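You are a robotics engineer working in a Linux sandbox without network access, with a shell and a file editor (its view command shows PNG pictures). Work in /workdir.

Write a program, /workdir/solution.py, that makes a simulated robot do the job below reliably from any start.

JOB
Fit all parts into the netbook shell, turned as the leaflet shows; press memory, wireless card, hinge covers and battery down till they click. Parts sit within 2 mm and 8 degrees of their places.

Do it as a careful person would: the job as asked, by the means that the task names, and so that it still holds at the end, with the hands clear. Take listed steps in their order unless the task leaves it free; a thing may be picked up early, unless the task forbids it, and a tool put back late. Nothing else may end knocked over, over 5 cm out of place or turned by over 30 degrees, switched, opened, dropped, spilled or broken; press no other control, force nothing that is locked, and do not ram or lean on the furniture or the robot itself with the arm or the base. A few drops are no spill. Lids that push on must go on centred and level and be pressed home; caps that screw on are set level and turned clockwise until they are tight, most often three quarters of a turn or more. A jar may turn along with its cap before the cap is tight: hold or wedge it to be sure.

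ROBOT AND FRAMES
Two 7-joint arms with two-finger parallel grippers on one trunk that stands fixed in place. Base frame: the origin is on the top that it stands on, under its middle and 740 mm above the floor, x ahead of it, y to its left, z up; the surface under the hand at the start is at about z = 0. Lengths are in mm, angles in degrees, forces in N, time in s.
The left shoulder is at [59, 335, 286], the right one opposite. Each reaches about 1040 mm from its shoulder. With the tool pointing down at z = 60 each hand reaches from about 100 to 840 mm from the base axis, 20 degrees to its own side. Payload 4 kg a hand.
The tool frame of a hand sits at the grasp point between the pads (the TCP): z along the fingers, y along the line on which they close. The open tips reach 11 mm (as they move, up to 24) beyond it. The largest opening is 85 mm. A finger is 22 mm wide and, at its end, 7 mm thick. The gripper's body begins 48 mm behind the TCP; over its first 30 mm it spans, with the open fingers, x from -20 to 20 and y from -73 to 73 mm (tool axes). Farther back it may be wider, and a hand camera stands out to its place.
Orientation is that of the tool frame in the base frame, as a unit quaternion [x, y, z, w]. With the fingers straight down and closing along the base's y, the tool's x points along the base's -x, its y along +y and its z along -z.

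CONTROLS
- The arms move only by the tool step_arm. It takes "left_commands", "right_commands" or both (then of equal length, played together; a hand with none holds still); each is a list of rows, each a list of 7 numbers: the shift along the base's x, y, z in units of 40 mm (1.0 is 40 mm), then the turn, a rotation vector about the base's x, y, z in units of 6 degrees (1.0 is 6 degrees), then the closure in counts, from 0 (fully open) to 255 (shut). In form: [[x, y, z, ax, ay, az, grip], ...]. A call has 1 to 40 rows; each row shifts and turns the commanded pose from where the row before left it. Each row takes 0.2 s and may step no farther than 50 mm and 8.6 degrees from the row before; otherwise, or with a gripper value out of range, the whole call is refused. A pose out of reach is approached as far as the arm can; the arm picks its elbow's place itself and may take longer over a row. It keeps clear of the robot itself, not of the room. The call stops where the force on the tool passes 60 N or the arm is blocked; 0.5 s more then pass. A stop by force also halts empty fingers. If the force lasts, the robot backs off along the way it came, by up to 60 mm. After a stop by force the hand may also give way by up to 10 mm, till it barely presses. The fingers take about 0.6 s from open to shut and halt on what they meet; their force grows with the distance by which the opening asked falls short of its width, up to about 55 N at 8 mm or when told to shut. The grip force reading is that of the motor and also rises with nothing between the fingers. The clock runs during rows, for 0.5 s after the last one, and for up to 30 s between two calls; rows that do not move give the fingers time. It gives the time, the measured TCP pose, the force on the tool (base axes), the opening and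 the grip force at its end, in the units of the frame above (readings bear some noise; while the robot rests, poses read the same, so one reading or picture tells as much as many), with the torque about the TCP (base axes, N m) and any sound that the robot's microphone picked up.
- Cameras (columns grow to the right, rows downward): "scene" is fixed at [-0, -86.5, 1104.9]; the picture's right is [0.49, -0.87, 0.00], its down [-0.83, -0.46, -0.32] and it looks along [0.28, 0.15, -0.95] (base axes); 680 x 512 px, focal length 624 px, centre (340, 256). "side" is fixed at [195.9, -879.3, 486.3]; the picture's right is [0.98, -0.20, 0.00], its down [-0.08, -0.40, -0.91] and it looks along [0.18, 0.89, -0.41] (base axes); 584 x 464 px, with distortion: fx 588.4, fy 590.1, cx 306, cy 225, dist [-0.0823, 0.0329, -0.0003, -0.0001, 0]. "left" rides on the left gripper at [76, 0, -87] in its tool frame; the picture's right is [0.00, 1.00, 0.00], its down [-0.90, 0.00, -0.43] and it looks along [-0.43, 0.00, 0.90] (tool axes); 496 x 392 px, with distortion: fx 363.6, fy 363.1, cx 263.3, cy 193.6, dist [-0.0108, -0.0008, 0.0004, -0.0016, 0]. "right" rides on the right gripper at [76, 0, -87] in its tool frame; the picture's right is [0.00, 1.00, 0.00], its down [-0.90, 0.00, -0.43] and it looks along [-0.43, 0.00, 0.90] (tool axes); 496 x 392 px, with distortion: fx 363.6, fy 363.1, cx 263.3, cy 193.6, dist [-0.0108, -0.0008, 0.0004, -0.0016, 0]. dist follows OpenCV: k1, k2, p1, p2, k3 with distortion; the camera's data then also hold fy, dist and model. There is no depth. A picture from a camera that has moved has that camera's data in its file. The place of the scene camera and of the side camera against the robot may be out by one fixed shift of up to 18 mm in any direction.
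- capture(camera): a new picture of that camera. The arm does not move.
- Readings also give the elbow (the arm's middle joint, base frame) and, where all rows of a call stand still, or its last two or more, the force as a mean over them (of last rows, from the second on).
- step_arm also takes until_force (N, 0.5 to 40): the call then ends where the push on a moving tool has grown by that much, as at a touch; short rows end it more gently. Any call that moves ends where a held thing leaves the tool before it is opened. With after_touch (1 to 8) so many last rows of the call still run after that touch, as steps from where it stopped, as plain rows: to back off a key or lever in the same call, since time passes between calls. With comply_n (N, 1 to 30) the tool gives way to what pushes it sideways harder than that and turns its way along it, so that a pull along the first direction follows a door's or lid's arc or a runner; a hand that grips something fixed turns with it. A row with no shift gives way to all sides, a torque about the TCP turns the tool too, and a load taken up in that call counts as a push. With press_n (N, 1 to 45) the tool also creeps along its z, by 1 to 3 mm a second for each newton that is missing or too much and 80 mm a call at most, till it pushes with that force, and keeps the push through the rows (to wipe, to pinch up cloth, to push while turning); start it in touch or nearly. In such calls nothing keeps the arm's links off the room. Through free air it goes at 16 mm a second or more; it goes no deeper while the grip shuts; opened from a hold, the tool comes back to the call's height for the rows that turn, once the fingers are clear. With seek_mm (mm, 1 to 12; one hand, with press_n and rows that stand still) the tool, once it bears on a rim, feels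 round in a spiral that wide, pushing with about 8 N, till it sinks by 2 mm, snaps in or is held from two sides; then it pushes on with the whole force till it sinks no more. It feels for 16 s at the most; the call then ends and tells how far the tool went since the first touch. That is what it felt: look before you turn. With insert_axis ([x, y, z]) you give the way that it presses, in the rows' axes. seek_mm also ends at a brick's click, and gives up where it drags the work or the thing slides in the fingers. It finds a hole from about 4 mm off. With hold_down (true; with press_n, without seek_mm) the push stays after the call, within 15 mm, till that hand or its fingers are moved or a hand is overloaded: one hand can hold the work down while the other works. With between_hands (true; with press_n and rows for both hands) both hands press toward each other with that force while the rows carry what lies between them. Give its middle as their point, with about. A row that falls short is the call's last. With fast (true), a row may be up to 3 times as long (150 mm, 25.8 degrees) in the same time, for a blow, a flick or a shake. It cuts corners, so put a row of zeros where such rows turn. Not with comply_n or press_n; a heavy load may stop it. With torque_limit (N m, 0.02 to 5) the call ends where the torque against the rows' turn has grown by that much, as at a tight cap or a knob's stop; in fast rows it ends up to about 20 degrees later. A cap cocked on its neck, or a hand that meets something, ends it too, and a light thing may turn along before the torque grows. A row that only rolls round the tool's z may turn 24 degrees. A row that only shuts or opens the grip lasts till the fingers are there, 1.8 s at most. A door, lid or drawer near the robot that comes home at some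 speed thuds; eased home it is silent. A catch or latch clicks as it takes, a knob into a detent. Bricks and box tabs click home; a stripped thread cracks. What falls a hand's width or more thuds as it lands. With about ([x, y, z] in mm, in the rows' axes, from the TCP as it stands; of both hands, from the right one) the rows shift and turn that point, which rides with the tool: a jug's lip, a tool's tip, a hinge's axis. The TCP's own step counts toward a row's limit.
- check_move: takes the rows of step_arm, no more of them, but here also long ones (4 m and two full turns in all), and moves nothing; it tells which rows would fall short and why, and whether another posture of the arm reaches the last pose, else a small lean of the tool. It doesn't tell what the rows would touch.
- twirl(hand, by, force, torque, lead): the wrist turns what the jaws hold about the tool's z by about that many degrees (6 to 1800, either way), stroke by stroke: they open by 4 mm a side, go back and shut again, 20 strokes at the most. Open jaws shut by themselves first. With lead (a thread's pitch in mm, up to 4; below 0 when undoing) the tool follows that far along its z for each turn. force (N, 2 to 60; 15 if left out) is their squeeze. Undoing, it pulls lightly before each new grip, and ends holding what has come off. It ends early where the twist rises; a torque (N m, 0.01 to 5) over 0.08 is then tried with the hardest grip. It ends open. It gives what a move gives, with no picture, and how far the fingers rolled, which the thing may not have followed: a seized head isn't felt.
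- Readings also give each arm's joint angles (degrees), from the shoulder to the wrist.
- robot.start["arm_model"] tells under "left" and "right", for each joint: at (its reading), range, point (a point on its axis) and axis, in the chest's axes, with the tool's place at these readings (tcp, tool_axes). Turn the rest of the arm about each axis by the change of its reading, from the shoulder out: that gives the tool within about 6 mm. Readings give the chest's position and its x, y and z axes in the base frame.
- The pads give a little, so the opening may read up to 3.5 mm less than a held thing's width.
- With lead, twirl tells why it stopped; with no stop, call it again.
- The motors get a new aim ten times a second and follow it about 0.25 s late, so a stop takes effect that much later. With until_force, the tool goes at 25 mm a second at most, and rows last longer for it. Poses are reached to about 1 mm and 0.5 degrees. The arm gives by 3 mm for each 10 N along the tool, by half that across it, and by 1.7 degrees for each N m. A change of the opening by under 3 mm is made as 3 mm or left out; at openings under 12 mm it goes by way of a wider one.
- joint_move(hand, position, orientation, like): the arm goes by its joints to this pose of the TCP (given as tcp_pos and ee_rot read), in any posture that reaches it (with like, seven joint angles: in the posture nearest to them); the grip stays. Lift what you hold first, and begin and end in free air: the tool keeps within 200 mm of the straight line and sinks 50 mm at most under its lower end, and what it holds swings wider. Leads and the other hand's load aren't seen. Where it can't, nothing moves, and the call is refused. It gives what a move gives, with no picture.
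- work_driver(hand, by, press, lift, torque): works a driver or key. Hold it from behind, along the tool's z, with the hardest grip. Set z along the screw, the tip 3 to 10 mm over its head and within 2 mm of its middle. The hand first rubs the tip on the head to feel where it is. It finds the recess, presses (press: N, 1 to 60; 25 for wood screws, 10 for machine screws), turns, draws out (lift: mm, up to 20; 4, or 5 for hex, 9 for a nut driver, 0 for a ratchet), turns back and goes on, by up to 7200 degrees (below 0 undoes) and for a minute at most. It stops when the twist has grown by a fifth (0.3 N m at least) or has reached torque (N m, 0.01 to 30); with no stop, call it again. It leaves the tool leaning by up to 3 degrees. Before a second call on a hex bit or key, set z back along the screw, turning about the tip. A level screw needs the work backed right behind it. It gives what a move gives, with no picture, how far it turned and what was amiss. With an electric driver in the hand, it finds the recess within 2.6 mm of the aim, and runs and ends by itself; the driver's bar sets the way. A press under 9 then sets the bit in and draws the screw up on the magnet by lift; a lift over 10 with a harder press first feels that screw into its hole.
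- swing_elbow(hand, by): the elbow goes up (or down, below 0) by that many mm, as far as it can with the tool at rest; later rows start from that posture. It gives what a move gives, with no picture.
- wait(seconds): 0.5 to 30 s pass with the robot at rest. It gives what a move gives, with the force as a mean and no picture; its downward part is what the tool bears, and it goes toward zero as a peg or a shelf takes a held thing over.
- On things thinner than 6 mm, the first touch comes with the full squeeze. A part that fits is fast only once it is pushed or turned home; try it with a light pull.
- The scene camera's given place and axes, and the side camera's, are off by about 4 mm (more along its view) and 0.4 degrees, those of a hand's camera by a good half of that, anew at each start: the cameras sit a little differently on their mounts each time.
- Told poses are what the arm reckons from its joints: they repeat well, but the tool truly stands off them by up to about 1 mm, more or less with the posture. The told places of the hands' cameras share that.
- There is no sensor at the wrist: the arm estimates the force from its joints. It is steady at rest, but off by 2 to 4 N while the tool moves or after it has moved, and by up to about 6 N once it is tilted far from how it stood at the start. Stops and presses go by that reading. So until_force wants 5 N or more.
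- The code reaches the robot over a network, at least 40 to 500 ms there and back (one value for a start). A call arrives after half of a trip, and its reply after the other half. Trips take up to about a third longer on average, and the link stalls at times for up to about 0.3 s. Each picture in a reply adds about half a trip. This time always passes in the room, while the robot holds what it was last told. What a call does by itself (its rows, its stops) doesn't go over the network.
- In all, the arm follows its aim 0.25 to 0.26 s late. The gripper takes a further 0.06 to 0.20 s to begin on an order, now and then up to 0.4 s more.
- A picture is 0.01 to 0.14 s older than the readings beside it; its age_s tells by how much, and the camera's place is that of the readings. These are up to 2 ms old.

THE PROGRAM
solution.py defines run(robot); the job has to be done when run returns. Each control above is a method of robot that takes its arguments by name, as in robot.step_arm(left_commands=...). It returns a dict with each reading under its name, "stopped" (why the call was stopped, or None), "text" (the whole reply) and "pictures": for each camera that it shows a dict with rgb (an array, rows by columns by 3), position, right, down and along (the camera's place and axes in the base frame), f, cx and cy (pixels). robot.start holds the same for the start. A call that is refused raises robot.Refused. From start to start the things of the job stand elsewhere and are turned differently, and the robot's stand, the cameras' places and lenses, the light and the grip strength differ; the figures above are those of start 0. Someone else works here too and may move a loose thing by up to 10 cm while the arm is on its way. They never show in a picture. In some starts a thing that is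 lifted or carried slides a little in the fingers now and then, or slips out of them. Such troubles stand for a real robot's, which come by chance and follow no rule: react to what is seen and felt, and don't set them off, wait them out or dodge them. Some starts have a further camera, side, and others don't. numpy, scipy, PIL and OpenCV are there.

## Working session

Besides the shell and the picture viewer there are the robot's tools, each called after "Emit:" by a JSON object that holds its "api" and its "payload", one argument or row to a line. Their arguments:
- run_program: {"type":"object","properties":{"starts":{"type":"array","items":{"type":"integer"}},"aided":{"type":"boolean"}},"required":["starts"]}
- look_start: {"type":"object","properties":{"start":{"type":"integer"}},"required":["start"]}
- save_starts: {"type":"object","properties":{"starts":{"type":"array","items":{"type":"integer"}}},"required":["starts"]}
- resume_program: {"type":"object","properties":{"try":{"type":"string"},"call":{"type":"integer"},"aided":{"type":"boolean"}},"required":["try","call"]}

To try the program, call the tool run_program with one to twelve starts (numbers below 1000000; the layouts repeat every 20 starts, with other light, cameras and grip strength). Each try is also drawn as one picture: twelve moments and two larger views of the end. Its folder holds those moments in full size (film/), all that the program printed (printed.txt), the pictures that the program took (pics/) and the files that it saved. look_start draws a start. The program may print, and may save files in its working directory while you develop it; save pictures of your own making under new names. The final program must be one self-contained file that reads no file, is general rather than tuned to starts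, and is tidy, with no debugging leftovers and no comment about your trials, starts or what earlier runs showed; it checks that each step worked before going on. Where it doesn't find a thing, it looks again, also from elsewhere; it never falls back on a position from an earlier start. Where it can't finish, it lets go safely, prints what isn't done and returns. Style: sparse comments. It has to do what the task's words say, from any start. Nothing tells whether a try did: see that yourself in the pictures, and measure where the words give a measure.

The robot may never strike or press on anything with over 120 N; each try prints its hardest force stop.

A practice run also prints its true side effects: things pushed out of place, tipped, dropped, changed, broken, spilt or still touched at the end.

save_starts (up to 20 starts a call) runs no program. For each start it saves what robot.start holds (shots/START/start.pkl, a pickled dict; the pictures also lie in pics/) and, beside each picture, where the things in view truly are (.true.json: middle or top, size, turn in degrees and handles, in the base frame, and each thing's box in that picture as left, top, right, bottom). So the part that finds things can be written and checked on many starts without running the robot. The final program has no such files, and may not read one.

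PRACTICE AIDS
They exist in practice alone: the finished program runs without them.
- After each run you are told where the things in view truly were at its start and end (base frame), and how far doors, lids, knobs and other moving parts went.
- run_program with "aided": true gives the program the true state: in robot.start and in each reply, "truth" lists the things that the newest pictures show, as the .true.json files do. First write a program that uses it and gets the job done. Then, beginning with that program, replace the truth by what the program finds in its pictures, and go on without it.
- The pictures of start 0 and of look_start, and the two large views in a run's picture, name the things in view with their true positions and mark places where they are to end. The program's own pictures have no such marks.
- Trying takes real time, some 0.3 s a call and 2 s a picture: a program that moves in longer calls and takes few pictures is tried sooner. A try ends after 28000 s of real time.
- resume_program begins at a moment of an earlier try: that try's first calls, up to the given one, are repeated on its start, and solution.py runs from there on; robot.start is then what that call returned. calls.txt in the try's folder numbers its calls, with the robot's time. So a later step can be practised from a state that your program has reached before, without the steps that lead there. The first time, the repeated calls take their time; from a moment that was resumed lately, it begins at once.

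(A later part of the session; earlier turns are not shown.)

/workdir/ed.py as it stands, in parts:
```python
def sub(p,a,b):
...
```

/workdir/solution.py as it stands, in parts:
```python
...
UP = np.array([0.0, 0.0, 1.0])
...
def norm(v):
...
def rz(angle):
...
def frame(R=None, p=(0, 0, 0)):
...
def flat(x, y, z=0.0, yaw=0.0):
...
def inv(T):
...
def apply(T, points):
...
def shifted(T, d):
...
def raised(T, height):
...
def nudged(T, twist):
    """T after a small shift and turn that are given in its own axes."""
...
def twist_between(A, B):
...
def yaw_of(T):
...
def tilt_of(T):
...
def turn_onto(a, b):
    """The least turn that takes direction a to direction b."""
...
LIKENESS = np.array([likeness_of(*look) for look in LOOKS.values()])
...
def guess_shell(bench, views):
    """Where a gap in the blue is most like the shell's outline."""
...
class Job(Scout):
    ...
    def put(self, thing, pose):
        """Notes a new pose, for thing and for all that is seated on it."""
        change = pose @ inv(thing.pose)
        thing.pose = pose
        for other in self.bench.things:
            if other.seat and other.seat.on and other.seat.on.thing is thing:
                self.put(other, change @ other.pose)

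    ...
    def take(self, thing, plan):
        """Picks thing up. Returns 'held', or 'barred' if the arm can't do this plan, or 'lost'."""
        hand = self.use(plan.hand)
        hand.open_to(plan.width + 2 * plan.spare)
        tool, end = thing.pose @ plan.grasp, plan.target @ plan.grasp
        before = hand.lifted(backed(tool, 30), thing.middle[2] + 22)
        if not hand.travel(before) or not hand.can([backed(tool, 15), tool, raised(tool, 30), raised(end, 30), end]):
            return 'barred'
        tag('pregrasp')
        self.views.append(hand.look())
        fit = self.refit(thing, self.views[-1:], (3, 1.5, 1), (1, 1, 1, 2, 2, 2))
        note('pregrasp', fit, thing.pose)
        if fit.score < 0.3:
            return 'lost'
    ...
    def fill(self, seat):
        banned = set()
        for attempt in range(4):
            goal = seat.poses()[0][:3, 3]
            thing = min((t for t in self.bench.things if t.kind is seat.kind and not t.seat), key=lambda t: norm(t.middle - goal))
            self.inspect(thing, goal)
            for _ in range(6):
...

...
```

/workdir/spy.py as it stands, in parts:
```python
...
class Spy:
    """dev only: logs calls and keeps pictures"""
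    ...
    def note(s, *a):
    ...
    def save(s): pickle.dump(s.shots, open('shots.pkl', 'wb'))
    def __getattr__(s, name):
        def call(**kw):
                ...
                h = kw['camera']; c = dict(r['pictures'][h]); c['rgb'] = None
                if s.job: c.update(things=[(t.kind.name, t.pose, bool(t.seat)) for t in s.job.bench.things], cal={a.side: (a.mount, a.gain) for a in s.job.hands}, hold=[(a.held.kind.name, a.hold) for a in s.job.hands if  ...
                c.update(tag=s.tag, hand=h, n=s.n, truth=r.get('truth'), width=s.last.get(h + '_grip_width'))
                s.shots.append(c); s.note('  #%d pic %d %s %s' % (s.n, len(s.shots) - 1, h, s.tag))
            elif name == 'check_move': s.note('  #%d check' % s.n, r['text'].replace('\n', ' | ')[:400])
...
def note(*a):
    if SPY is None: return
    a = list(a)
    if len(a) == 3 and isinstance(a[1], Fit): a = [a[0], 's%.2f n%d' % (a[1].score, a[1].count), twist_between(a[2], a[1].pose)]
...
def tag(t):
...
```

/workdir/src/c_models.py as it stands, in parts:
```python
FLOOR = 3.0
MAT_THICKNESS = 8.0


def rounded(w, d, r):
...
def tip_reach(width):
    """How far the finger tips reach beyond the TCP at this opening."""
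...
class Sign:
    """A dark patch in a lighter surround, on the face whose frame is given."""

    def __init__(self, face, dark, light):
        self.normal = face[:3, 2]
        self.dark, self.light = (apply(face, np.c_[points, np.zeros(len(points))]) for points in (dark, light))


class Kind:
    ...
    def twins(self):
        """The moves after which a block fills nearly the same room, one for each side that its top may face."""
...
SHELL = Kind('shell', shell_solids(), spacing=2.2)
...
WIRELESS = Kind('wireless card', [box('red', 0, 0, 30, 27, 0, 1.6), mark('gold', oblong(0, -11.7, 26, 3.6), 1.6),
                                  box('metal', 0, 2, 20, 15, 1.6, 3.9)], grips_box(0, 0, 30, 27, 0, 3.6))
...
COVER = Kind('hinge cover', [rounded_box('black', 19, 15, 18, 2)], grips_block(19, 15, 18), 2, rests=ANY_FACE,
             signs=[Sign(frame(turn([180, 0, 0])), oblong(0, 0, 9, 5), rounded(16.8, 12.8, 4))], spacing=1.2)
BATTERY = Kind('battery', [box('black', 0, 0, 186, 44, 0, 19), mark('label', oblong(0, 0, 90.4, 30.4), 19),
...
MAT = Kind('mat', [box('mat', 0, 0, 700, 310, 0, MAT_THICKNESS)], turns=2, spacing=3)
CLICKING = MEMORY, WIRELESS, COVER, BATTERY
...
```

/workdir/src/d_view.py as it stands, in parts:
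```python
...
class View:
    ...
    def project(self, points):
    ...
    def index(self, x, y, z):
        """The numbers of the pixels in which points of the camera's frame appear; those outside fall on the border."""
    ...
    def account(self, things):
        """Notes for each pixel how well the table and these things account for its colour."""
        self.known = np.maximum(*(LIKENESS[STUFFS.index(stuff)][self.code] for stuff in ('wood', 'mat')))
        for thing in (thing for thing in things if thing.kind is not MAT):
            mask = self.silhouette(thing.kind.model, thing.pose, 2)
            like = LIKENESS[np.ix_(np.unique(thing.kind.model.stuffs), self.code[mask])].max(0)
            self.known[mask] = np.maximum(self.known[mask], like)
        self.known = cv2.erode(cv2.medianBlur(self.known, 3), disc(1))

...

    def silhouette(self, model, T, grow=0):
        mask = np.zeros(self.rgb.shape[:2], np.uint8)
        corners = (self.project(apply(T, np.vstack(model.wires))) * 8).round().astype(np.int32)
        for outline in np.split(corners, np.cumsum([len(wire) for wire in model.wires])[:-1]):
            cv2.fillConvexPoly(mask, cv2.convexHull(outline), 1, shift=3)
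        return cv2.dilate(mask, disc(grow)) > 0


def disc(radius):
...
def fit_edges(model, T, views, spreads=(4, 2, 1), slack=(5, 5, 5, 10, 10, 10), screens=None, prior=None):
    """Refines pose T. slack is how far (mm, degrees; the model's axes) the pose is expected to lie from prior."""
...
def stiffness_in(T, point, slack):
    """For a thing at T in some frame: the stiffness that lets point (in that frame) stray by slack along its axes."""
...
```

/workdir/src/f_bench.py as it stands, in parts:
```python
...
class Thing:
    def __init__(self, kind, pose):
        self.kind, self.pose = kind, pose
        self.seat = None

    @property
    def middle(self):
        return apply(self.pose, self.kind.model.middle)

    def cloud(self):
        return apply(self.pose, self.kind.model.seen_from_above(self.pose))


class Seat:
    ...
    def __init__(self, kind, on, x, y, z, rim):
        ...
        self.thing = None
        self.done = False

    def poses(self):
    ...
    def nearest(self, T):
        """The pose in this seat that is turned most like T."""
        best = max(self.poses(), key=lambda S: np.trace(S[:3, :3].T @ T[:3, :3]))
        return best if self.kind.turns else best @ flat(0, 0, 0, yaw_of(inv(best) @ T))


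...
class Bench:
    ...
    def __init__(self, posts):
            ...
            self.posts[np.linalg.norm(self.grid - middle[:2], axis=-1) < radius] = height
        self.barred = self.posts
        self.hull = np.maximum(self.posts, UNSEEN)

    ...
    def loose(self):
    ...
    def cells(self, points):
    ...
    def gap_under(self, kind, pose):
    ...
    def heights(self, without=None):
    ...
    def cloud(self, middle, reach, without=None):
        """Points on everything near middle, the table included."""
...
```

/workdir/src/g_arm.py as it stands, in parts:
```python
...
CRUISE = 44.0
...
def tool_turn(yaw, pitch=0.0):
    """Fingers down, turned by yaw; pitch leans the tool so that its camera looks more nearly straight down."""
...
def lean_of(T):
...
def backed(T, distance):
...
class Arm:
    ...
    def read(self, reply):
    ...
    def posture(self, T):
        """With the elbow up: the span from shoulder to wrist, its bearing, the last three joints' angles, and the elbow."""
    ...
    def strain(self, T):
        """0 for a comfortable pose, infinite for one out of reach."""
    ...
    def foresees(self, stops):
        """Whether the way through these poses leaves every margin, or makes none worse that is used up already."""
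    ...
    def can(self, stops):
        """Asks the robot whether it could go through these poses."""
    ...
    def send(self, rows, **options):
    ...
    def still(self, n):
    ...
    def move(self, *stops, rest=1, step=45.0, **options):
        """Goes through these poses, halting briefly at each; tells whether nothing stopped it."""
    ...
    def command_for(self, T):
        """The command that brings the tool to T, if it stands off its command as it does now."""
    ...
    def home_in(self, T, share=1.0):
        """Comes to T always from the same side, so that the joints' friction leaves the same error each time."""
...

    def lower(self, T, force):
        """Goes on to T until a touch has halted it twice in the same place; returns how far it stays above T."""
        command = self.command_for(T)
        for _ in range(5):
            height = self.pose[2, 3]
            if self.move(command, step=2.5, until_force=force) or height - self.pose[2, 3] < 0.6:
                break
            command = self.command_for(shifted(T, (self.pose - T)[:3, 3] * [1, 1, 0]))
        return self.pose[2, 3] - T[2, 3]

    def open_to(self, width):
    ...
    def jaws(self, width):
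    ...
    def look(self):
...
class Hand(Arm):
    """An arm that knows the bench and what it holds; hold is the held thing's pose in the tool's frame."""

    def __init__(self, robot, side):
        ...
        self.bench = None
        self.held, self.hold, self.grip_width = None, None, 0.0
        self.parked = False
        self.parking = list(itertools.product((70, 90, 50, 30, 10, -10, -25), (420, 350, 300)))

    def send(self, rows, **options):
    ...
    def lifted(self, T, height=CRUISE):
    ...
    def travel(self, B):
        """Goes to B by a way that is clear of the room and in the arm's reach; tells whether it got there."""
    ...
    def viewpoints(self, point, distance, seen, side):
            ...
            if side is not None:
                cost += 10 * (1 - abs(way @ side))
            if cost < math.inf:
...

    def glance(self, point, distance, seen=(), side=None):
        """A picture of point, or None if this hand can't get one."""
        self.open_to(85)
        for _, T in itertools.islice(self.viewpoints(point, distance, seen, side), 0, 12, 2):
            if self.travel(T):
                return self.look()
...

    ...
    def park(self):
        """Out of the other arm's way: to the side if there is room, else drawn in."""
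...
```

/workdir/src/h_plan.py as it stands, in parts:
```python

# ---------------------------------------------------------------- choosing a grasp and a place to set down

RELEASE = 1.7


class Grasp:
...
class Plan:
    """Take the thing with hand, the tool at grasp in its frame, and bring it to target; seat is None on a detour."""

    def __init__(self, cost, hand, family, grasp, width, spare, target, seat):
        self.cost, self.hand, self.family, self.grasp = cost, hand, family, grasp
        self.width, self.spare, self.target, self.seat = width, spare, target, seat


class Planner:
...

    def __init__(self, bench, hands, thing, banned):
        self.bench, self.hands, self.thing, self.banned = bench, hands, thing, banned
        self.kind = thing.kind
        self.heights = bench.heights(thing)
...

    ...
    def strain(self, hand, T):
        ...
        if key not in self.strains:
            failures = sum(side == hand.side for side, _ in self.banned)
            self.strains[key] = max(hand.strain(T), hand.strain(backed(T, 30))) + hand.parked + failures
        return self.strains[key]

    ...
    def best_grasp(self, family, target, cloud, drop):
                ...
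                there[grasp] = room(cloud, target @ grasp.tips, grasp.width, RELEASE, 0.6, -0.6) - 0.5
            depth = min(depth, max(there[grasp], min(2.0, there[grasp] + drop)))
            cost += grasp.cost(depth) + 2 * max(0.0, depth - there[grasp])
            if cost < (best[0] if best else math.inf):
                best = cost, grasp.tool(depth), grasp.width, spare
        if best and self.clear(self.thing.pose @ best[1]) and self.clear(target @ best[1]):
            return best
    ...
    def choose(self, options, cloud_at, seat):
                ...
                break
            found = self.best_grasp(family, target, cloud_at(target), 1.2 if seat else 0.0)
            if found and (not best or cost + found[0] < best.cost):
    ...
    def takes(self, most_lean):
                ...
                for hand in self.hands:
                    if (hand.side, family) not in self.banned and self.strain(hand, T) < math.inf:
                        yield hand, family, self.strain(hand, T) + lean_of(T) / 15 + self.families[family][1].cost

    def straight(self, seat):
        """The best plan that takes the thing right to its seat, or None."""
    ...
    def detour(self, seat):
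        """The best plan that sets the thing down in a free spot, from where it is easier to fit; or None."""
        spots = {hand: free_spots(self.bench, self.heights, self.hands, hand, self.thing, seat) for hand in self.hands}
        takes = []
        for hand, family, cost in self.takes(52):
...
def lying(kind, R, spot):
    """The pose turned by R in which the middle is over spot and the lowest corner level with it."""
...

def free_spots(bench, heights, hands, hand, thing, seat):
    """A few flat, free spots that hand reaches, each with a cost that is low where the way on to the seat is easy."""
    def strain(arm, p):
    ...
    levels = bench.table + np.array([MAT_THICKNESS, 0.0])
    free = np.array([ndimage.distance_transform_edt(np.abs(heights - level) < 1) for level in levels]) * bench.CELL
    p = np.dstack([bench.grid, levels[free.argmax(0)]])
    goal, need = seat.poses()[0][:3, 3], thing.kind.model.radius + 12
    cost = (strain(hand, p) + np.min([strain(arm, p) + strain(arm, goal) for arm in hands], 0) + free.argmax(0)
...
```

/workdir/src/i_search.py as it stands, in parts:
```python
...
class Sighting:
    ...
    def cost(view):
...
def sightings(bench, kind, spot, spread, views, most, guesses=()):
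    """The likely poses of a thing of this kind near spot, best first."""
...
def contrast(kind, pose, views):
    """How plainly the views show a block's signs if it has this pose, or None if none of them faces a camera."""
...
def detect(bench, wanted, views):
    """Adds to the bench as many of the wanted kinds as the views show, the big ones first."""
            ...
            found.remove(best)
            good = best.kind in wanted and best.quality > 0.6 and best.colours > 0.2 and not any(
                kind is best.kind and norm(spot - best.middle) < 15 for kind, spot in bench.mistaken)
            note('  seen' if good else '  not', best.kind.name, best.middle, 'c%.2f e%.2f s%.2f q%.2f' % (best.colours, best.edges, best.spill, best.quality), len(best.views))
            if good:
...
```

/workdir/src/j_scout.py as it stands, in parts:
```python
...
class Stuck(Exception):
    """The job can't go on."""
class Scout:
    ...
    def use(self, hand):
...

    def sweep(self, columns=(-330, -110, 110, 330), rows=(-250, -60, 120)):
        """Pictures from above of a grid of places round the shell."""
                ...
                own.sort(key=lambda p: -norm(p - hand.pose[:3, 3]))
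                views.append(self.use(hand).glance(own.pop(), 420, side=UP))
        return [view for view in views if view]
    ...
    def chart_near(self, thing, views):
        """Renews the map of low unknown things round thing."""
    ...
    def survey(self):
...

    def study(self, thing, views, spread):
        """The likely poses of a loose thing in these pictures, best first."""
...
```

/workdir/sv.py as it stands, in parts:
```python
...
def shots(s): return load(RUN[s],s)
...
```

```bash
cd /workdir && export OMP_NUM_THREADS=1 OPENBLAS_NUM_THREADS=1 && python3 - <<'E'
from ed import sub
# signs' thresholds
sub('c_models.py','''    """A dark patch in a lighter surround, on the face whose frame is given."""

    def __init__(self, face, dark, light):
        self.normal = face[:3, 2]
''','''    """A dark patch in a lighter surround, on the face whose frame is given; plain faces have less contrast than least."""

    def __init__(self, face, dark, light, least=0.3):
        self.normal, self.least = face[:3, 2], least
''')
sub('c_models.py','rounded(16.8, 12.8, 4))]','rounded(16.8, 12.8, 4), 0.6)]')
sub('c_models.py','''MAT_THICKNESS = 8.0
''','''MAT_THICKNESS = 8.0
CLICK_TRAVEL = 1.1
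''')
# painter
sub('d_view.py','''        for thing in (thing for thing in things if thing.kind is not MAT):
            mask = self.silhouette(thing.kind.model, thing.pose, 2)
            like = LIKENESS[np.ix_(np.unique(thing.kind.model.stuffs), self.code[mask])].max(0)
            self.known[mask] = np.maximum(self.known[mask], like)
        self.known''','''        paint, areas = np.full(self.code.shape, 255, np.uint8), []
        for thing in sorted(things, key=lambda thing: thing.pose[2, 3]):
            model = thing.kind.model
            if thing.seat or thing.kind is SHELL:
                outlines = self.outlines(model, thing.pose)
                for k in np.argsort([solid.points[:, 2].max() for solid in model.solids]):
                    cv2.fillConvexPoly(paint, outlines[k], int(model.stuffs[k]), shift=3)
            elif thing.kind is not MAT:
                areas.append((np.unique(model.stuffs), self.silhouette(model, thing.pose, 2)))
        areas += [([stuff], cv2.dilate((paint == stuff).astype(np.uint8), disc(3)) > 0) for stuff in np.unique(paint[paint < 255])]
        for stuffs, mask in areas:
            self.known[mask] = np.maximum(self.known[mask], LIKENESS[np.ix_(stuffs, self.code[mask])].max(0))
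        self.known''')
sub('d_view.py','''    def silhouette(self, model, T, grow=0):
        mask = np.zeros(self.rgb.shape[:2], np.uint8)
        corners = (self.project(apply(T, np.vstack(model.wires))) * 8).round().astype(np.int32)
        for outline in np.split(corners, np.cumsum([len(wire) for wire in model.wires])[:-1]):
            cv2.fillConvexPoly(mask, cv2.convexHull(outline), 1, shift=3)
''','''    def outlines(self, model, T):
        """The outline of each solid, in eighths of a pixel."""
        corners = (self.project(apply(T, np.vstack(model.wires))) * 8).round().astype(np.int32)
        return [cv2.convexHull(part) for part in np.split(corners, np.cumsum([len(wire) for wire in model.wires])[:-1])]

    def silhouette(self, model, T, grow=0):
        mask = np.zeros(self.rgb.shape[:2], np.uint8)
        for outline in self.outlines(model, T):
            cv2.fillConvexPoly(mask, outline, 1, shift=3)
''')
# bench
sub('f_bench.py','''        self.done = False
''','''        self.clicked = False
''')
sub('f_bench.py','''        return best if self.kind.turns else best @ flat(0, 0, 0, yaw_of(inv(best) @ T))
''','''        best = raised(best, CLICK_TRAVEL * (self.kind in CLICKING and not self.clicked))
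        return best if self.kind.turns else best @ flat(0, 0, 0, yaw_of(inv(best) @ T))

    def takes(self, T):
        """Whether a part in this pose lies in this seat."""
        off = twist_between(*(pose @ frame(None, self.kind.model.middle) for pose in (self.nearest(T), T)))
        return norm(off[:2]) < 1.3 and abs(off[2]) < 1.4 and norm(off[3:]) < 1.5 + 60 / self.kind.model.radius
''')
sub('f_bench.py','''        self.barred = self.posts
''','''        self.uneven = np.zeros(self.SHAPE, bool)
        self.barred = self.posts
''')
sub('i_search.py','''best.colours > 0.2 and not any(
                kind is best.kind and norm(spot - best.middle) < 15 for kind, spot in bench.mistaken)''','''best.colours > 0.15 and sum(
                kind is best.kind and norm(spot - best.middle) < 15 for kind, spot in bench.mistaken) < 2''')
sub('i_search.py','''            note('  seen' if good else '  not', best''','''            note('  seen' if good else '  not' if best.colours > 0.1 else None, best''')
# planner
sub('h_plan.py','''RELEASE = 1.7
''','''RELEASE = 1.7
LEAST_DEPTH = 4.7
''')
sub('h_plan.py','''    """Take the thing with hand, the tool at grasp in its frame, and bring it to target; seat is None on a detour."""

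    def __init__(self, cost, hand, family, grasp, width, spare, target, seat):
        self.cost, self.hand, self.family, self.grasp = cost, hand, family, grasp
        self.width, self.spare, self.target, self.seat = width, spare, target, seat
''','''    """Take the thing with hand, the tool at grasp in its frame, and bring it to target; seat is None on a detour.
    The fingers stand off by spare before they shut, and touch down with the thing still drop above its target."""

    def __init__(self, cost, hand, family, grasp, width, spare, drop, target, seat):
        self.cost, self.hand, self.family, self.grasp = cost, hand, family, grasp
        self.width, self.spare, self.drop, self.target, self.seat = width, spare, drop, target, seat
''')
sub('h_plan.py','''    def __init__(self, bench, hands, thing, banned):
        self.bench, self.hands, self.thing, self.banned = bench, hands, thing, banned
''','''    def __init__(self, bench, hands, thing, penalties):
        self.bench, self.hands, self.thing, self.penalties = bench, hands, thing, penalties
''')
sub('h_plan.py','''            failures = sum(side == hand.side for side, _ in self.banned)
            self.strains[key] = max(hand.strain(T), hand.strain(backed(T, 30))) + hand.parked + failures
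''','''            self.strains[key] = max(hand.strain(T), hand.strain(backed(T, 30))) + hand.parked + self.penalties[hand]
''')
sub('h_plan.py','''min(2.0, there[grasp] + drop)))
            cost += grasp.cost(depth) + 2 * max(0.0, depth - there[grasp])
            if cost < (best[0] if best else math.inf):
                best = cost, grasp.tool(depth), grasp.width, spare
''','''min(LEAST_DEPTH, there[grasp] + drop)))
            cost += grasp.cost(depth) + 0.5 * max(0.0, depth - there[grasp])
            if cost < (best[0] if best else math.inf):
                best = cost, grasp.tool(depth), grasp.width, spare, max(0.0, depth - there[grasp] - 0.5)
''')
sub('h_plan.py','1.2 if seat else 0.0','2.8 if seat else 0.0')
sub('h_plan.py','''                    if (hand.side, family) not in self.banned and self.strain(hand, T) < math.inf:
                        yield hand, family, self.strain(hand, T) + lean_of(T) / 15 + self.families[family][1].cost
''','''                    cost = self.strain(hand, T) + lean_of(T) / 15 + self.families[family][1].cost + self.penalties[hand, family]
                    if cost < math.inf:
                        yield hand, family, cost
''')
sub('h_plan.py','''    free = np.array([ndimage.distance_transform_edt(np.abs(heights - level) < 1) for level in levels]) * bench.CELL
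''','''    free = bench.CELL * np.array([ndimage.distance_transform_edt((np.abs(heights - level) < 1) & ~bench.uneven)
                                  for level in levels])
''')
# arm
sub('g_arm.py','''    def lower(self, T, force):
        """Goes on to T until a touch has halted it twice in the same place; returns how far it stays above T."""
        command = self.command_for(T)
        for _ in range(5):
            height = self.pose[2, 3]
            if self.move(command, step=2.5, until_force=force) or height - self.pose[2, 3] < 0.6:
                break
            command = self.command_for(shifted(T, (self.pose - T)[:3, 3] * [1, 1, 0]))
        return self.pose[2, 3] - T[2, 3]
''','''    def feel(self, T, way, force):
        """Goes this way until it is level with T or a touch has halted it twice in one place; returns what is left to go."""
        left = (T - self.pose)[:3, 3] @ way
        for _ in range(4):
            arrived = self.move(shifted(self.goal, left * way), step=2.5, until_force=force)
            before, left = left, (T - self.pose)[:3, 3] @ way
            if abs(left) < 0.35 or before - left < 0.6 or (arrived and left > 1):
                break
        return left

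    def seek(self, force):
        """Feels round for the way down, bearing lightly on the rim."""
        self.send(self.still(3), press_n=force, seek_mm=2.5, insert_axis=[0, 0, -1])
        self.goal = self.pose
''')
sub('g_arm.py','''        self.held, self.hold, self.grip_width = None, None, 0.0
''','''        self.held, self.hold, self.grip_width = None, None, 0.0
        self.grasped, self.clearest = None, 0.0
''')
sub('g_arm.py','''    """An arm that knows the bench and what it holds; hold is the held thing's pose in the tool's frame."""
''','''    """An arm that knows the bench and what it holds. hold is the held thing's pose in the tool's frame as last seen,
    grasped that pose as it should be, and clearest the best score with which it was seen."""
''')
sub('g_arm.py','''        """A picture of point, or None if this hand can't get one."""
        self.open_to(85)
''','''        """A picture of point, or None if this hand can't get one."""
        if not self.held:
            self.open_to(85)
''')
s=open('src/j_scout.py').read()
s=s[:s.index('    def study(self')]+'''    def missing(self):
        """The kinds of the parts that are neither seated nor known to lie anywhere."""
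        wanted = collections.Counter(seat.kind for seat in self.seats if not seat.thing)
        return list((wanted - collections.Counter(thing.kind for thing in self.bench.loose())).elements())

    def views_of(self, point, distance, count, goal=None):
        views = []
        for _ in range(count):
            views += filter(None, [self.glance(point, distance, views, goal=goal)])
        return views

    def refit(self, thing, views, spreads, slack, pose=None, prior=None):
        pose = thing.pose if pose is None else pose
        screens = self.bench.screens(thing.kind, pose, thing, [thing.seat.on.thing] if thing.seat else [])
        return fit_edges(thing.kind.model, pose, views, spreads, slack, screens, prior)

    def touch_up(self, thing, views):
        """Refits a loose thing that is about where it is thought to be, keeping its tilt; returns the score."""
        fit = self.refit(thing, views, (3, 1.5, 1), stiffness_in(thing.pose, thing.middle, (1.2, 1.2, 1, 0.2, 0.2, 2)))
        note('touch up ' + thing.kind.name, fit, thing.pose)
        if fit.score > 0.35:
            thing.pose = fit.pose
        return fit.score

    def study(self, thing, views):
        """The best account of a loose thing in these pictures, be it as another part of the same colour."""
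        bench = self.bench
        bench.things.remove(thing)
        for view in views:
            view.account(bench.things)
        found = sightings(bench, thing.kind, thing.middle, 4, views, 10, [thing.pose])[:1]
        if found[0].quality < 1.1:
            for kind in dict.fromkeys(seat.kind for seat in self.seats if not seat.thing):
                if kind is not thing.kind and kind.stuff == thing.kind.stuff:
                    found += [rival for rival in sightings(bench, kind, thing.middle, 5, views, 10)[:1] if rival.quality > 0.9]
        bench.things.append(thing)
        return max(found, key=lambda sighting: sighting.merit)

    def orient(self, thing, views):
        """Looks at a block's sides until its signs show which way up it is."""
        kind, least = thing.kind, thing.kind.signs[0].least
        poses = [thing.pose @ T for T in kind.twins()]
        sides = [(T, T[:3, :3] @ sign.normal) for T in poses for sign in kind.signs]
        for T, side in sorted(sides, key=lambda pair: -pair[1][2])[:4]:
            plain = all((contrast(kind, pose, views) or 0) < least for pose in poses)
            if plain and side[2] > -0.45 and contrast(kind, T, views) is None:
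                views += filter(None, [self.glance(thing.middle, thing.range, side=side)])
        contrasts = [contrast(kind, T, views) for T in poses]
        note('signs', contrasts)
        scores = [least - 0.01 * (1 - T[2, 2]) if value is None else value for T, value in zip(poses, contrasts)]
        thing.pose = poses[np.argmax(scores)]
        self.touch_up(thing, views)

    def inspect(self, thing, goal=None):
        """Looks at a loose thing from close by and returns the pictures; if it is gone, looks round for it instead."""
        bench = self.bench
        tag('inspect ' + thing.kind.name)
        views = self.views_of(thing.middle, thing.range, 3, goal)
        best = self.study(thing, views) if views else None
        note('study', thing.kind.name, len(views), best and (best.kind.name, best.middle, round(tilt_of(best.pose)), 'c%.2f e%.2f q%.2f' % (best.colours, best.edges, best.quality)))
        if not best or (best.quality < 0.75 and best.edges < 0.55):
            bench.things.remove(thing)
            bench.mistaken.append((thing.kind, thing.middle))
            tag('near')
            detect(bench, self.missing(), self.views_of(thing.middle, 320, 3))
            return []
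        thing.kind, thing.pose, thing.studied = best.kind, best.pose, True
        if thing.kind.signs:
            self.orient(thing, views)
        for other in bench.loose():
            if other is not thing and norm(other.middle - thing.middle) < other.kind.model.radius + thing.kind.model.radius + 25:
                self.touch_up(other, views)
        self.chart_near(thing, views)
        return views

    def search(self, kind):
        """Looks for a part that is missing: among its look-alikes, then everywhere, then everywhere more closely."""
        bench = self.bench
        note('SEARCH', kind.name)
        for thing in bench.loose():
            if kind in self.missing() and thing.kind.stuff == kind.stuff and not thing.studied:
                self.inspect(thing)
        for grid in ((), (range(-400, 401, 160), (-320, -170, -20, 130), 280)):
            if kind in self.missing():
                views = self.sweep(*grid)
                detect(bench, self.missing(), views)
                if kind in self.missing():
                    for thing in bench.loose():
                        bench.things.remove(thing)
                    detect(bench, self.missing(), views)
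'''
open('src/j_scout.py','w').write(s)
sub('j_scout.py','rows=(-250, -60, 120)):','rows=(-250, -60, 120), distance=420):')
sub('j_scout.py','glance(own.pop(), 420, side=UP)','glance(own.pop(), distance, side=UP)')
sub('g_arm.py','cost += 10 * (1 - abs(way @ side))','cost += 10 * (1 + way @ side)')
sub('f_bench.py','''        self.seat = None

''','''        self.seat = None
        self.studied = False

    @property
    def range(self):
        """From how far it is best looked at."""
        return 150 + self.kind.model.radius

''')
E
cat > src/k_job.py <<'E'


# ---------------------------------------------------------------- the job

class Job(Scout):
    def put(self, thing, pose):
        """Notes a new pose, for thing and for all that is seated on it."""
        change = pose @ inv(thing.pose)
        thing.pose = pose
        for other in self.bench.things:
            if other.seat and other.seat.on.thing is thing:
                self.put(other, change @ other.pose)

    def track(self, seat, views, spreads=(6, 3, 1.5, 1)):
        """Refits the shell, and what bears seat; tells whether the shell is about where it was."""
        shell = self.shell.thing
        level = flat(*shell.pose[:3, 3], yaw_of(shell.pose))
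        fit = self.refit(shell, views, spreads, (4, 4, 0.7, 0.15, 0.15, 2), prior=level)
        note('shell', fit, shell.pose)
        if fit.score < 0.33:
            return False
        self.put(shell, fit.pose)
        if seat.on and seat.on.on:
            base = seat.on.thing
            slack = 0.5, 0.5, 0.15, 0.1, 0.1, 25 / base.kind.model.radius
            fit = self.refit(base, views, (2, 1), slack, prior=seat.on.nearest(base.pose))
            note('base', fit, seat.on.nearest(base.pose))
            self.put(base, fit.pose)
        return True

    def find_shell_again(self, hand):
        shell = self.shell.thing
        for pose in (shell.pose, shell.pose @ flat(0, -100)):
            tag('shell again')
            view = hand.glance(pose[:3, 3], 420, side=UP)
            if view and not self.track(self.shell, [view]):
                guess = guess_shell(self.bench, [view])
                self.put(shell, guess @ flat(0, 0, 0, 180 * (guess[:2, 0] @ pose[:2, 0] < 0)))
            if view and self.track(self.shell, [view], (8, 5, 3, 1.5, 1)):
                return
        raise Stuck('the shell is no longer to be seen')

    def reach_for(self, thing, plan, views):
        """Brings the open fingers over thing, having looked at it with their own camera; tells whether the arm could."""
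        hand = self.use(plan.hand)
        tag('own view')
        for _ in range(2 - sum(view.side == hand.side for view in views)):
            views += filter(None, [hand.glance(thing.middle, thing.range, [view for view in views if view.side == hand.side])])
        hand.open_to(plan.width + 2 * plan.spare)
        tool = thing.pose @ plan.grasp
        stops = [backed(tool, 15), tool, raised(tool, 30)]
        return hand.travel(hand.lifted(backed(tool, 30), thing.middle[2] + 22)) and hand.foresees(stops) and hand.can(stops)

    def take(self, thing, plan, views):
        """Grips thing and lifts it; tells whether it is held."""
        hand = plan.hand
        tag('pregrasp')
        view, before = hand.look(), thing.middle
        own = [other for other in views if other.side == hand.side] + [view]
        if min(self.touch_up(thing, pictures) for pictures in (own, [view])) < 0.3 or norm(thing.middle - before) > 4:
            return False
        tool = thing.pose @ plan.grasp
        near = backed(tool, max(0.0, tip_reach(plan.width) - apply(inv(tool), thing.kind.model.corners)[:, 2].min()) + 3)
        near = max(near, backed(tool, 14), key=lambda T: T[:3, 3] @ tool[:3, 2])
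        hand.move(hand.command_for(backed(near, 6)), hand.command_for(near), step=12)
        for share in (1.0, 0.6):
            if norm((inv(near) @ hand.pose)[:2, 3]) > 0.6:
                hand.home_in(near, share)
        short = hand.feel(tool, tool[:3, 2], 8)
        note('at grasp', twist_between(tool, hand.pose))
        if short < 2:
            hand.jaws(plan.width - 8)
        if not -5 < hand.width - plan.width < 1.5:
            hand.jaws(plan.width + 2 * plan.spare)
            hand.move(backed(hand.goal, 30), step=15)
            return False
        hold, pinch = inv(hand.pose) @ thing.pose, apply(plan.grasp, UP * tip_reach(plan.width))
        squared = turn_onto(hold[:3, :3] @ plan.grasp[:3, 1], [0, 1, 0]) @ hold[:3, :3]
        hand.hold = hand.grasped = frame(squared, apply(hold, pinch) * [1, 0, 1] - squared @ pinch)
        hand.held, hand.grip_width, hand.clearest = thing, hand.width, 0.0
        if self.bench.gap_under(thing.kind, thing.pose) > 3 or tilt_of(thing.pose) > 3:
            self.bench.uneven[self.bench.cells(thing.cloud())] = True
        hand.move(raised(hand.goal, 6), hand.lifted(raised(hand.goal, 20)), step=12)
        return True

    def in_hand(self, hand):
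        """Refits the held thing's pose in the fingers, allowing for a slide if it fits badly; returns the picture."""
        thing, view = hand.held, hand.look()
        tips = frame(None, UP * tip_reach(hand.grip_width))

        def fitted(start, prior, slack):
            return self.refit(thing, [view], (4, 2, 1), stiffness_in(prior, tips[:3, 3], slack), view.tool @ start, view.tool @ prior)

        fit = fitted(hand.hold, hand.grasped, (1.5, 0.3, 0.4, 0.4, thing.kind.model.radius / 30, 0.7))
        free = fitted(hand.hold, hand.grasped, (4, 0.3, 3, 0.4, 8, 0.7))
        note('in hand', fit, view.tool @ hand.grasped)
        note('   free', free, view.tool @ hand.grasped)
        if fit.score < max(0.4, 0.8 * hand.clearest):
            slides = [nudged(tips, [x, 0, z, 0, pitch, 0]) @ inv(tips) @ hand.grasped
                      for x, z, pitch in itertools.product((-4, 0, 4), (0, 4), (-12, 0, 12))]
            free = max([free] + [fitted(T, T, (4, 0.3, 3, 0.4, 8, 0.7)) for T in slides], key=lambda other: other.score)
            note('   slid', free, view.tool @ hand.grasped)
        if free.score > fit.score + 0.08:
            fit, hand.grasped = free, inv(view.tool) @ free.pose
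        thing.pose, hand.hold, hand.clearest = fit.pose, inv(view.tool) @ fit.pose, max(hand.clearest, fit.score)
        return view

    def let_go(self, hand):
        thing, hand.held = hand.held, None
        thing.pose = hand.pose @ hand.hold
        hand.move(frame(hand.goal[:3, :3], [*hand.goal[:2, 3], max(hand.goal[2, 3], hand.pose[2, 3] - 0.5)]), rest=0)
        hand.jaws(self.gripped + 2 * RELEASE)
        away = backed(hand.goal, 14)
        hand.move(away, hand.lifted(away), step=12)

    def set_down(self, hand, target):
        """Tells whether it could set the held thing down like this."""
        if not hand.travel(hand.lifted(target @ inv(hand.hold))):
            return False
        tag('set down')
        self.in_hand(hand)
        end = target @ inv(hand.hold)
        hand.move(hand.command_for(raised(end, 6)), step=15)
        hand.feel(raised(end, -1.5), -UP, 7)
        self.let_go(hand)
        return True

    def put_aside(self, hand, origin=None):
        """Sets the held thing down where it came from, or else in a free spot, or else right where it is."""
        bench, thing = self.bench, hand.held
        hand.move(hand.lifted(hand.goal), step=12)
        if origin is not None and norm((origin - self.shell.thing.pose)[:2, 3]) > 150 and self.set_down(hand, origin):
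            return
        seat = next(seat for seat in self.seats if seat.kind is thing.kind)
        spots = free_spots(bench, bench.heights(thing), self.hands, hand, thing, self.shell.thing.middle)
        for (_, spot), yaw in itertools.product(spots, (0, 60, -60)):
            if self.set_down(hand, lying(thing.kind, rz(yaw) @ (hand.goal @ hand.hold)[:3, :3], spot)):
                return
        hand.feel(raised(hand.pose, -CRUISE - 3), -UP, 7)
        self.let_go(hand)

    def align(self, hand, plan):
        """Brings the held part just above its seat, by sight; returns the tool's pose with the part in the seat."""
        seat, corners = plan.seat, hand.held.kind.model.corners
        hover = seat.rim + 1.5
        end = seat.nearest(plan.target) @ inv(hand.hold)
        hand.move(hand.command_for(raised(end, hover + 6)), hand.command_for(raised(end, hover)), step=12)
        for k in range(7):
            tag('hover')
            self.track(seat, [self.in_hand(hand)], (3, 1.5, 1))
            place = seat.nearest(plan.target)
            end, off = place @ inv(hand.hold), apply(hand.pose @ hand.hold, corners) - apply(raised(place, hover), corners)
            note('off', off.mean(0), np.abs(off).max(0))
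            if np.linalg.norm(off[:, :2], axis=1).max() < 0.35 + 0.06 * k:
                break
            hand.home_in(raised(end, hover), 0.6 if k and norm(off.mean(0)) < 1.2 else 1.0)
        return end

    def insert(self, hand, plan):
        """Lowers the held part into its seat and lets go; tells whether it went in."""
        seat = plan.seat
        for _ in range(2):
            if not hand.travel(hand.lifted(seat.nearest(plan.target) @ inv(hand.hold))):
                return False
            tag('carry')
            if self.track(seat, [self.in_hand(hand)]):
                break
            self.find_shell_again(hand)
        allowed = max(plan.drop + 1.6, seat.rim - 6)
        hand.heard = ''
        for attempt in range(3):
            end = self.align(hand, plan)
            short = hand.feel(raised(end, plan.drop - 1), -UP, 9) + plan.drop - 1
            note('down', short, (hand.pose - end)[:3, 3], hand.force)
            if short > allowed and attempt:
                hand.seek(9)
                short = hand.pose[2, 3] - end[2, 3]
                note('sought', short, (hand.pose - end)[:3, 3], hand.force)
            if short < allowed:
                seat.clicked = 'snap' in hand.heard
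                self.let_go(hand)
                return True
            hand.move(raised(hand.goal, seat.rim + 6 - short), step=6)
        return False

    def sits(self, seat, views):
        """Whether these pictures show the seat's part in it."""
        thing = seat.thing
        place = seat.nearest(thing.pose)
        fit = self.refit(thing, views, (4, 2, 1), (2, 2, 2, 3, 3, 3), place)
        good = fit.score > 0.33 and seat.takes(fit.pose)
        note(('sits ' if good else 'SITS NOT ') + thing.kind.name, fit, place)
        self.put(thing, place if good else fit.pose)
        return good

    def check(self, seat):
        """Looks closely at a seated part, and counts it as loose again if it isn't in its place."""
        tag('check ' + seat.kind.name)
        views = []
        for _ in range(2):
            views += self.views_of(seat.thing.middle, seat.thing.range, 2)
            if not self.track(seat, views):
                self.find_shell_again(min(self.hands, key=lambda hand: hand.parked))
                views = []
            elif self.sits(seat, views):
                return
        self.vacate(seat)

    def vacate(self, seat):
        for other in self.seats:
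            if other.on is seat and other.thing:
                self.vacate(other)
        seat.thing.seat, seat.thing, seat.clicked = None, None, False

    def plan_for(self, thing, seat, penalties):
        """A plan for thing, or else for a neighbour that is in its way, with the thing that it is for."""
        bench = self.bench
        near = np.linalg.norm(bench.grid - thing.middle[:2], axis=-1) < thing.kind.model.radius + 40
        for doubted in (False, near & (bench.hull < bench.table + 30)):
            bench.hull = np.where(doubted, bench.table, bench.hull)
            planner = Planner(bench, self.hands, thing, penalties)
            plan = planner.straight(seat) or planner.detour(seat)
            if plan:
                return thing, plan
        for other in sorted(bench.loose(), key=lambda other: norm(other.middle - thing.middle) - other.kind.model.radius)[1:3]:
            plan = Planner(bench, self.hands, other, penalties).detour(seat)
            if plan:
                return other, plan
        return thing, None

    def handle(self, thing, seat, views, penalties):
        """Takes thing to its seat, or a step nearer to it."""
        for _ in range(8):
            taken, plan = self.plan_for(thing, seat, penalties)
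            note('PLAN', taken.kind.name, plan and (plan.hand.side, plan.family, round(plan.cost, 1), plan.width, plan.spare, round(plan.drop, 1), 'seat' if plan.seat else plan.target[:3, 3], plan.grasp[:3, 3], round(lean_of(taken.pose @ plan.grasp)), round(lean_of(plan.target @ plan.grasp))))
            if not plan:
                return
            if taken is not thing:
                views = self.inspect(taken)
            if views and self.reach_for(taken, plan, views):
                break
            note('BARRED')
            penalties[plan.hand, plan.family] += 10
            penalties[plan.hand] += 1
        else:
            return
        hand, origin = plan.hand, taken.pose
        self.gripped = plan.width
        try:
            if not self.take(taken, plan, views):
                note('NOT TAKEN')
            elif not (self.insert(hand, plan) if plan.seat else self.set_down(hand, plan.target)):
                note('PUT ASIDE')
                penalties[hand, plan.family] += 3
                self.put_aside(hand, origin)
            elif plan.seat:
                seat.thing, thing.seat = thing, seat
                self.check(seat)
        except Slipped:
            note('SLIPPED')
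            self.let_go(hand)
            spot = taken.middle
            spot[2] = min(self.bench.heights(taken)[self.bench.cells(spot)], spot[2])
            taken.pose = lying(taken.kind, taken.pose[:3, :3], spot)
        penalties[hand, plan.family] += 1

    def fill(self, seat):
        goal, penalties, searches = seat.poses()[0][:3, 3], collections.Counter(), 0
        note('==== FILL', seat.kind.name)
        for _ in range(9):
            parts = [thing for thing in self.bench.loose() if thing.kind is seat.kind]
            if seat.thing or (not parts and searches == 2):
                return
            if not parts:
                searches += 1
                self.search(seat.kind)
                continue
            thing = min(parts, key=lambda part: norm(part.middle - goal))
            views = self.inspect(thing, goal)
            if views and thing.kind is seat.kind:
                if norm(thing.pose[:3, 3] - goal) < 25 and self.track(seat, views) and seat.takes(thing.pose):
                    seat.thing, thing.seat = thing, seat
                    self.put(thing, seat.nearest(thing.pose))
                else:
                    self.handle(thing, seat, views, penalties)

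    def press(self, seat, along):
        """Presses a seated part down with shut fingers until it clicks; along is where, as a share of its length."""
        thing, model = seat.thing, seat.kind.model
        note('==== PRESS', seat.kind.name)

        def tool(yaw):
            # The wireless card lies at the edge of the board's supports, so it is pressed a little toward them.
            spot = apply(thing.pose, [along * model.size[0], 0, model.high[2]] - np.array([2, 2, 0]) * (seat.kind is WIRELESS))
            return frame(tool_turn(yaw_of(thing.pose) + yaw), spot + UP * tip_reach(0))

        def effort(option):
            hand, T = option[0], tool(option[1])
            return hand.strain(T) + 2 * hand.parked + abs(hand.posture(T).winding - hand.posture(hand.goal).winding) / 120

        for hand, yaw in sorted(itertools.product(self.hands, (0, 90, 180, 270)), key=effort):
            self.use(hand).open_to(0)
            tag('press')
            if hand.travel(hand.lifted(tool(yaw))) and self.track(seat, [hand.look()]):
                break
        else:
            return
        hand.move(hand.command_for(raised(tool(yaw), 8)), step=12)
        hand.move(hand.command_for(raised(tool(yaw), 1)), step=4)
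        hand.heard, rest = '', hand.force[2]
        for _ in range(12):
            free = hand.move(raised(hand.goal, -2), rest=2)
            note('press', (hand.pose - tool(yaw))[:3, 3], hand.force)
            seat.clicked = 'snap' in hand.heard
            if seat.clicked or not free or abs(hand.force[2] - rest) > 46 or hand.pose[2, 3] < tool(yaw)[2, 3] - 5:
                break
        above = shifted(hand.goal, UP * (hand.pose[2, 3] + 6 - hand.goal[2, 3]))
        hand.move(above, hand.lifted(above), step=12)

    def review(self):
        """Looks at the whole shell once more, and more closely at each part that seems amiss."""
        tag('review')
        views = self.views_of(self.shell.thing.middle, 270, 4)
        self.track(self.shell, views)
        for seat in self.seats:
            if seat.thing and not self.sits(seat, views):
                self.check(seat)

    def undone(self):
        return ([f'{seat.kind.name} not fitted' for seat in self.seats if not seat.thing]
                + [f'{seat.kind.name} not clicked' for seat in self.seats
                   if seat.thing and seat.kind in CLICKING and not seat.clicked])

    def work(self):
        self.survey()
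        for _ in range(3):
            for seat in self.seats:
                if not seat.thing and seat.on.thing:
                    self.fill(seat)
            for kind, seat, along in itertools.product(CLICKING, self.seats, (0, -0.2, 0.2)):
                if seat.kind is kind and seat.thing and not seat.clicked:
                    self.press(seat, along)
            self.review()
            if not self.undone():
                return

    def withdraw(self):
        for hand in sorted(self.hands, key=lambda hand: not hand.held):
            try:
                if hand.held:
                    self.put_aside(hand)
            except Slipped:
                self.let_go(hand)
            hand.park()
E
python3 - <<'E'
from ed import sub
sub('k_job.py','''        seat = next(seat for seat in self.seats if seat.kind is thing.kind)
''','')
sub('h_plan.py','def free_spots(bench, heights, hands, hand, thing, seat):','def free_spots(bench, heights, hands, hand, thing, goal):')
sub('h_plan.py','where the way on to the seat is easy','where the way on to goal is easy')
sub('h_plan.py','goal, need = seat.poses()[0][:3, 3], thing.kind.model.radius + 12','need = thing.kind.model.radius + 12')
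sub('h_plan.py','''        spots = {hand: free_spots(self.bench, self.heights, self.hands, hand, self.thing, seat) for hand in self.hands}
''','''        goal = seat.poses()[0][:3, 3]
        spots = {hand: free_spots(self.bench, self.heights, self.hands, hand, self.thing, goal) for hand in self.hands}
''')
# nominal width lives on the hand
sub('k_job.py','''        self.gripped = plan.width
''','')
sub('k_job.py','self.gripped + 2','hand.part_width + 2')
sub('k_job.py','''        hand.held, hand.grip_width, hand.clearest = thing, hand.width, 0.0
''','''        hand.held, hand.part_width, hand.grip_width, hand.clearest = thing, plan.width, hand.width, 0.0
''')
sub('k_job.py','UP * tip_reach(hand.grip_width)','UP * tip_reach(hand.part_width)')
sub('g_arm.py','''        self.held, self.hold, self.grip_width = None, None, 0.0
        self.grasped, self.clearest = None, 0.0
''','''        self.held, self.hold, self.grasped = None, None, None
        self.part_width, self.grip_width, self.clearest = 0.0, 0.0, 0.0
''')
sub('/workdir/spy.py',"    if SPY is None: return\n","    if SPY is None or a[0] is None: return\n")
sub('/workdir/spy.py',"table=s.job.bench.table)","table=s.job.bench.table, joints={a.side: a.joints for a in s.job.hands})")
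sub('/workdir/spy.py',"s.shots.append(c);","s.shots.append(c); len(s.shots) % 20 or s.save();")
E
cat > body.py <<'E'
import traceback
def run(robot):
    global SPY
    SPY=robot=Spy(robot)
    job=robot.job=Job(robot)
    try: job.work()
    except Exception as error: note(traceback.format_exc());print('EXC',repr(error))
    try: job.withdraw()
    except Exception as error: note(traceback.format_exc());print('EXC',repr(error))
    print(job.undone() or 'done');robot.save()
E
./mk.sh && python3 -m pyflakes solution.py 2>/dev/null | head
```

```text
(no output)
```

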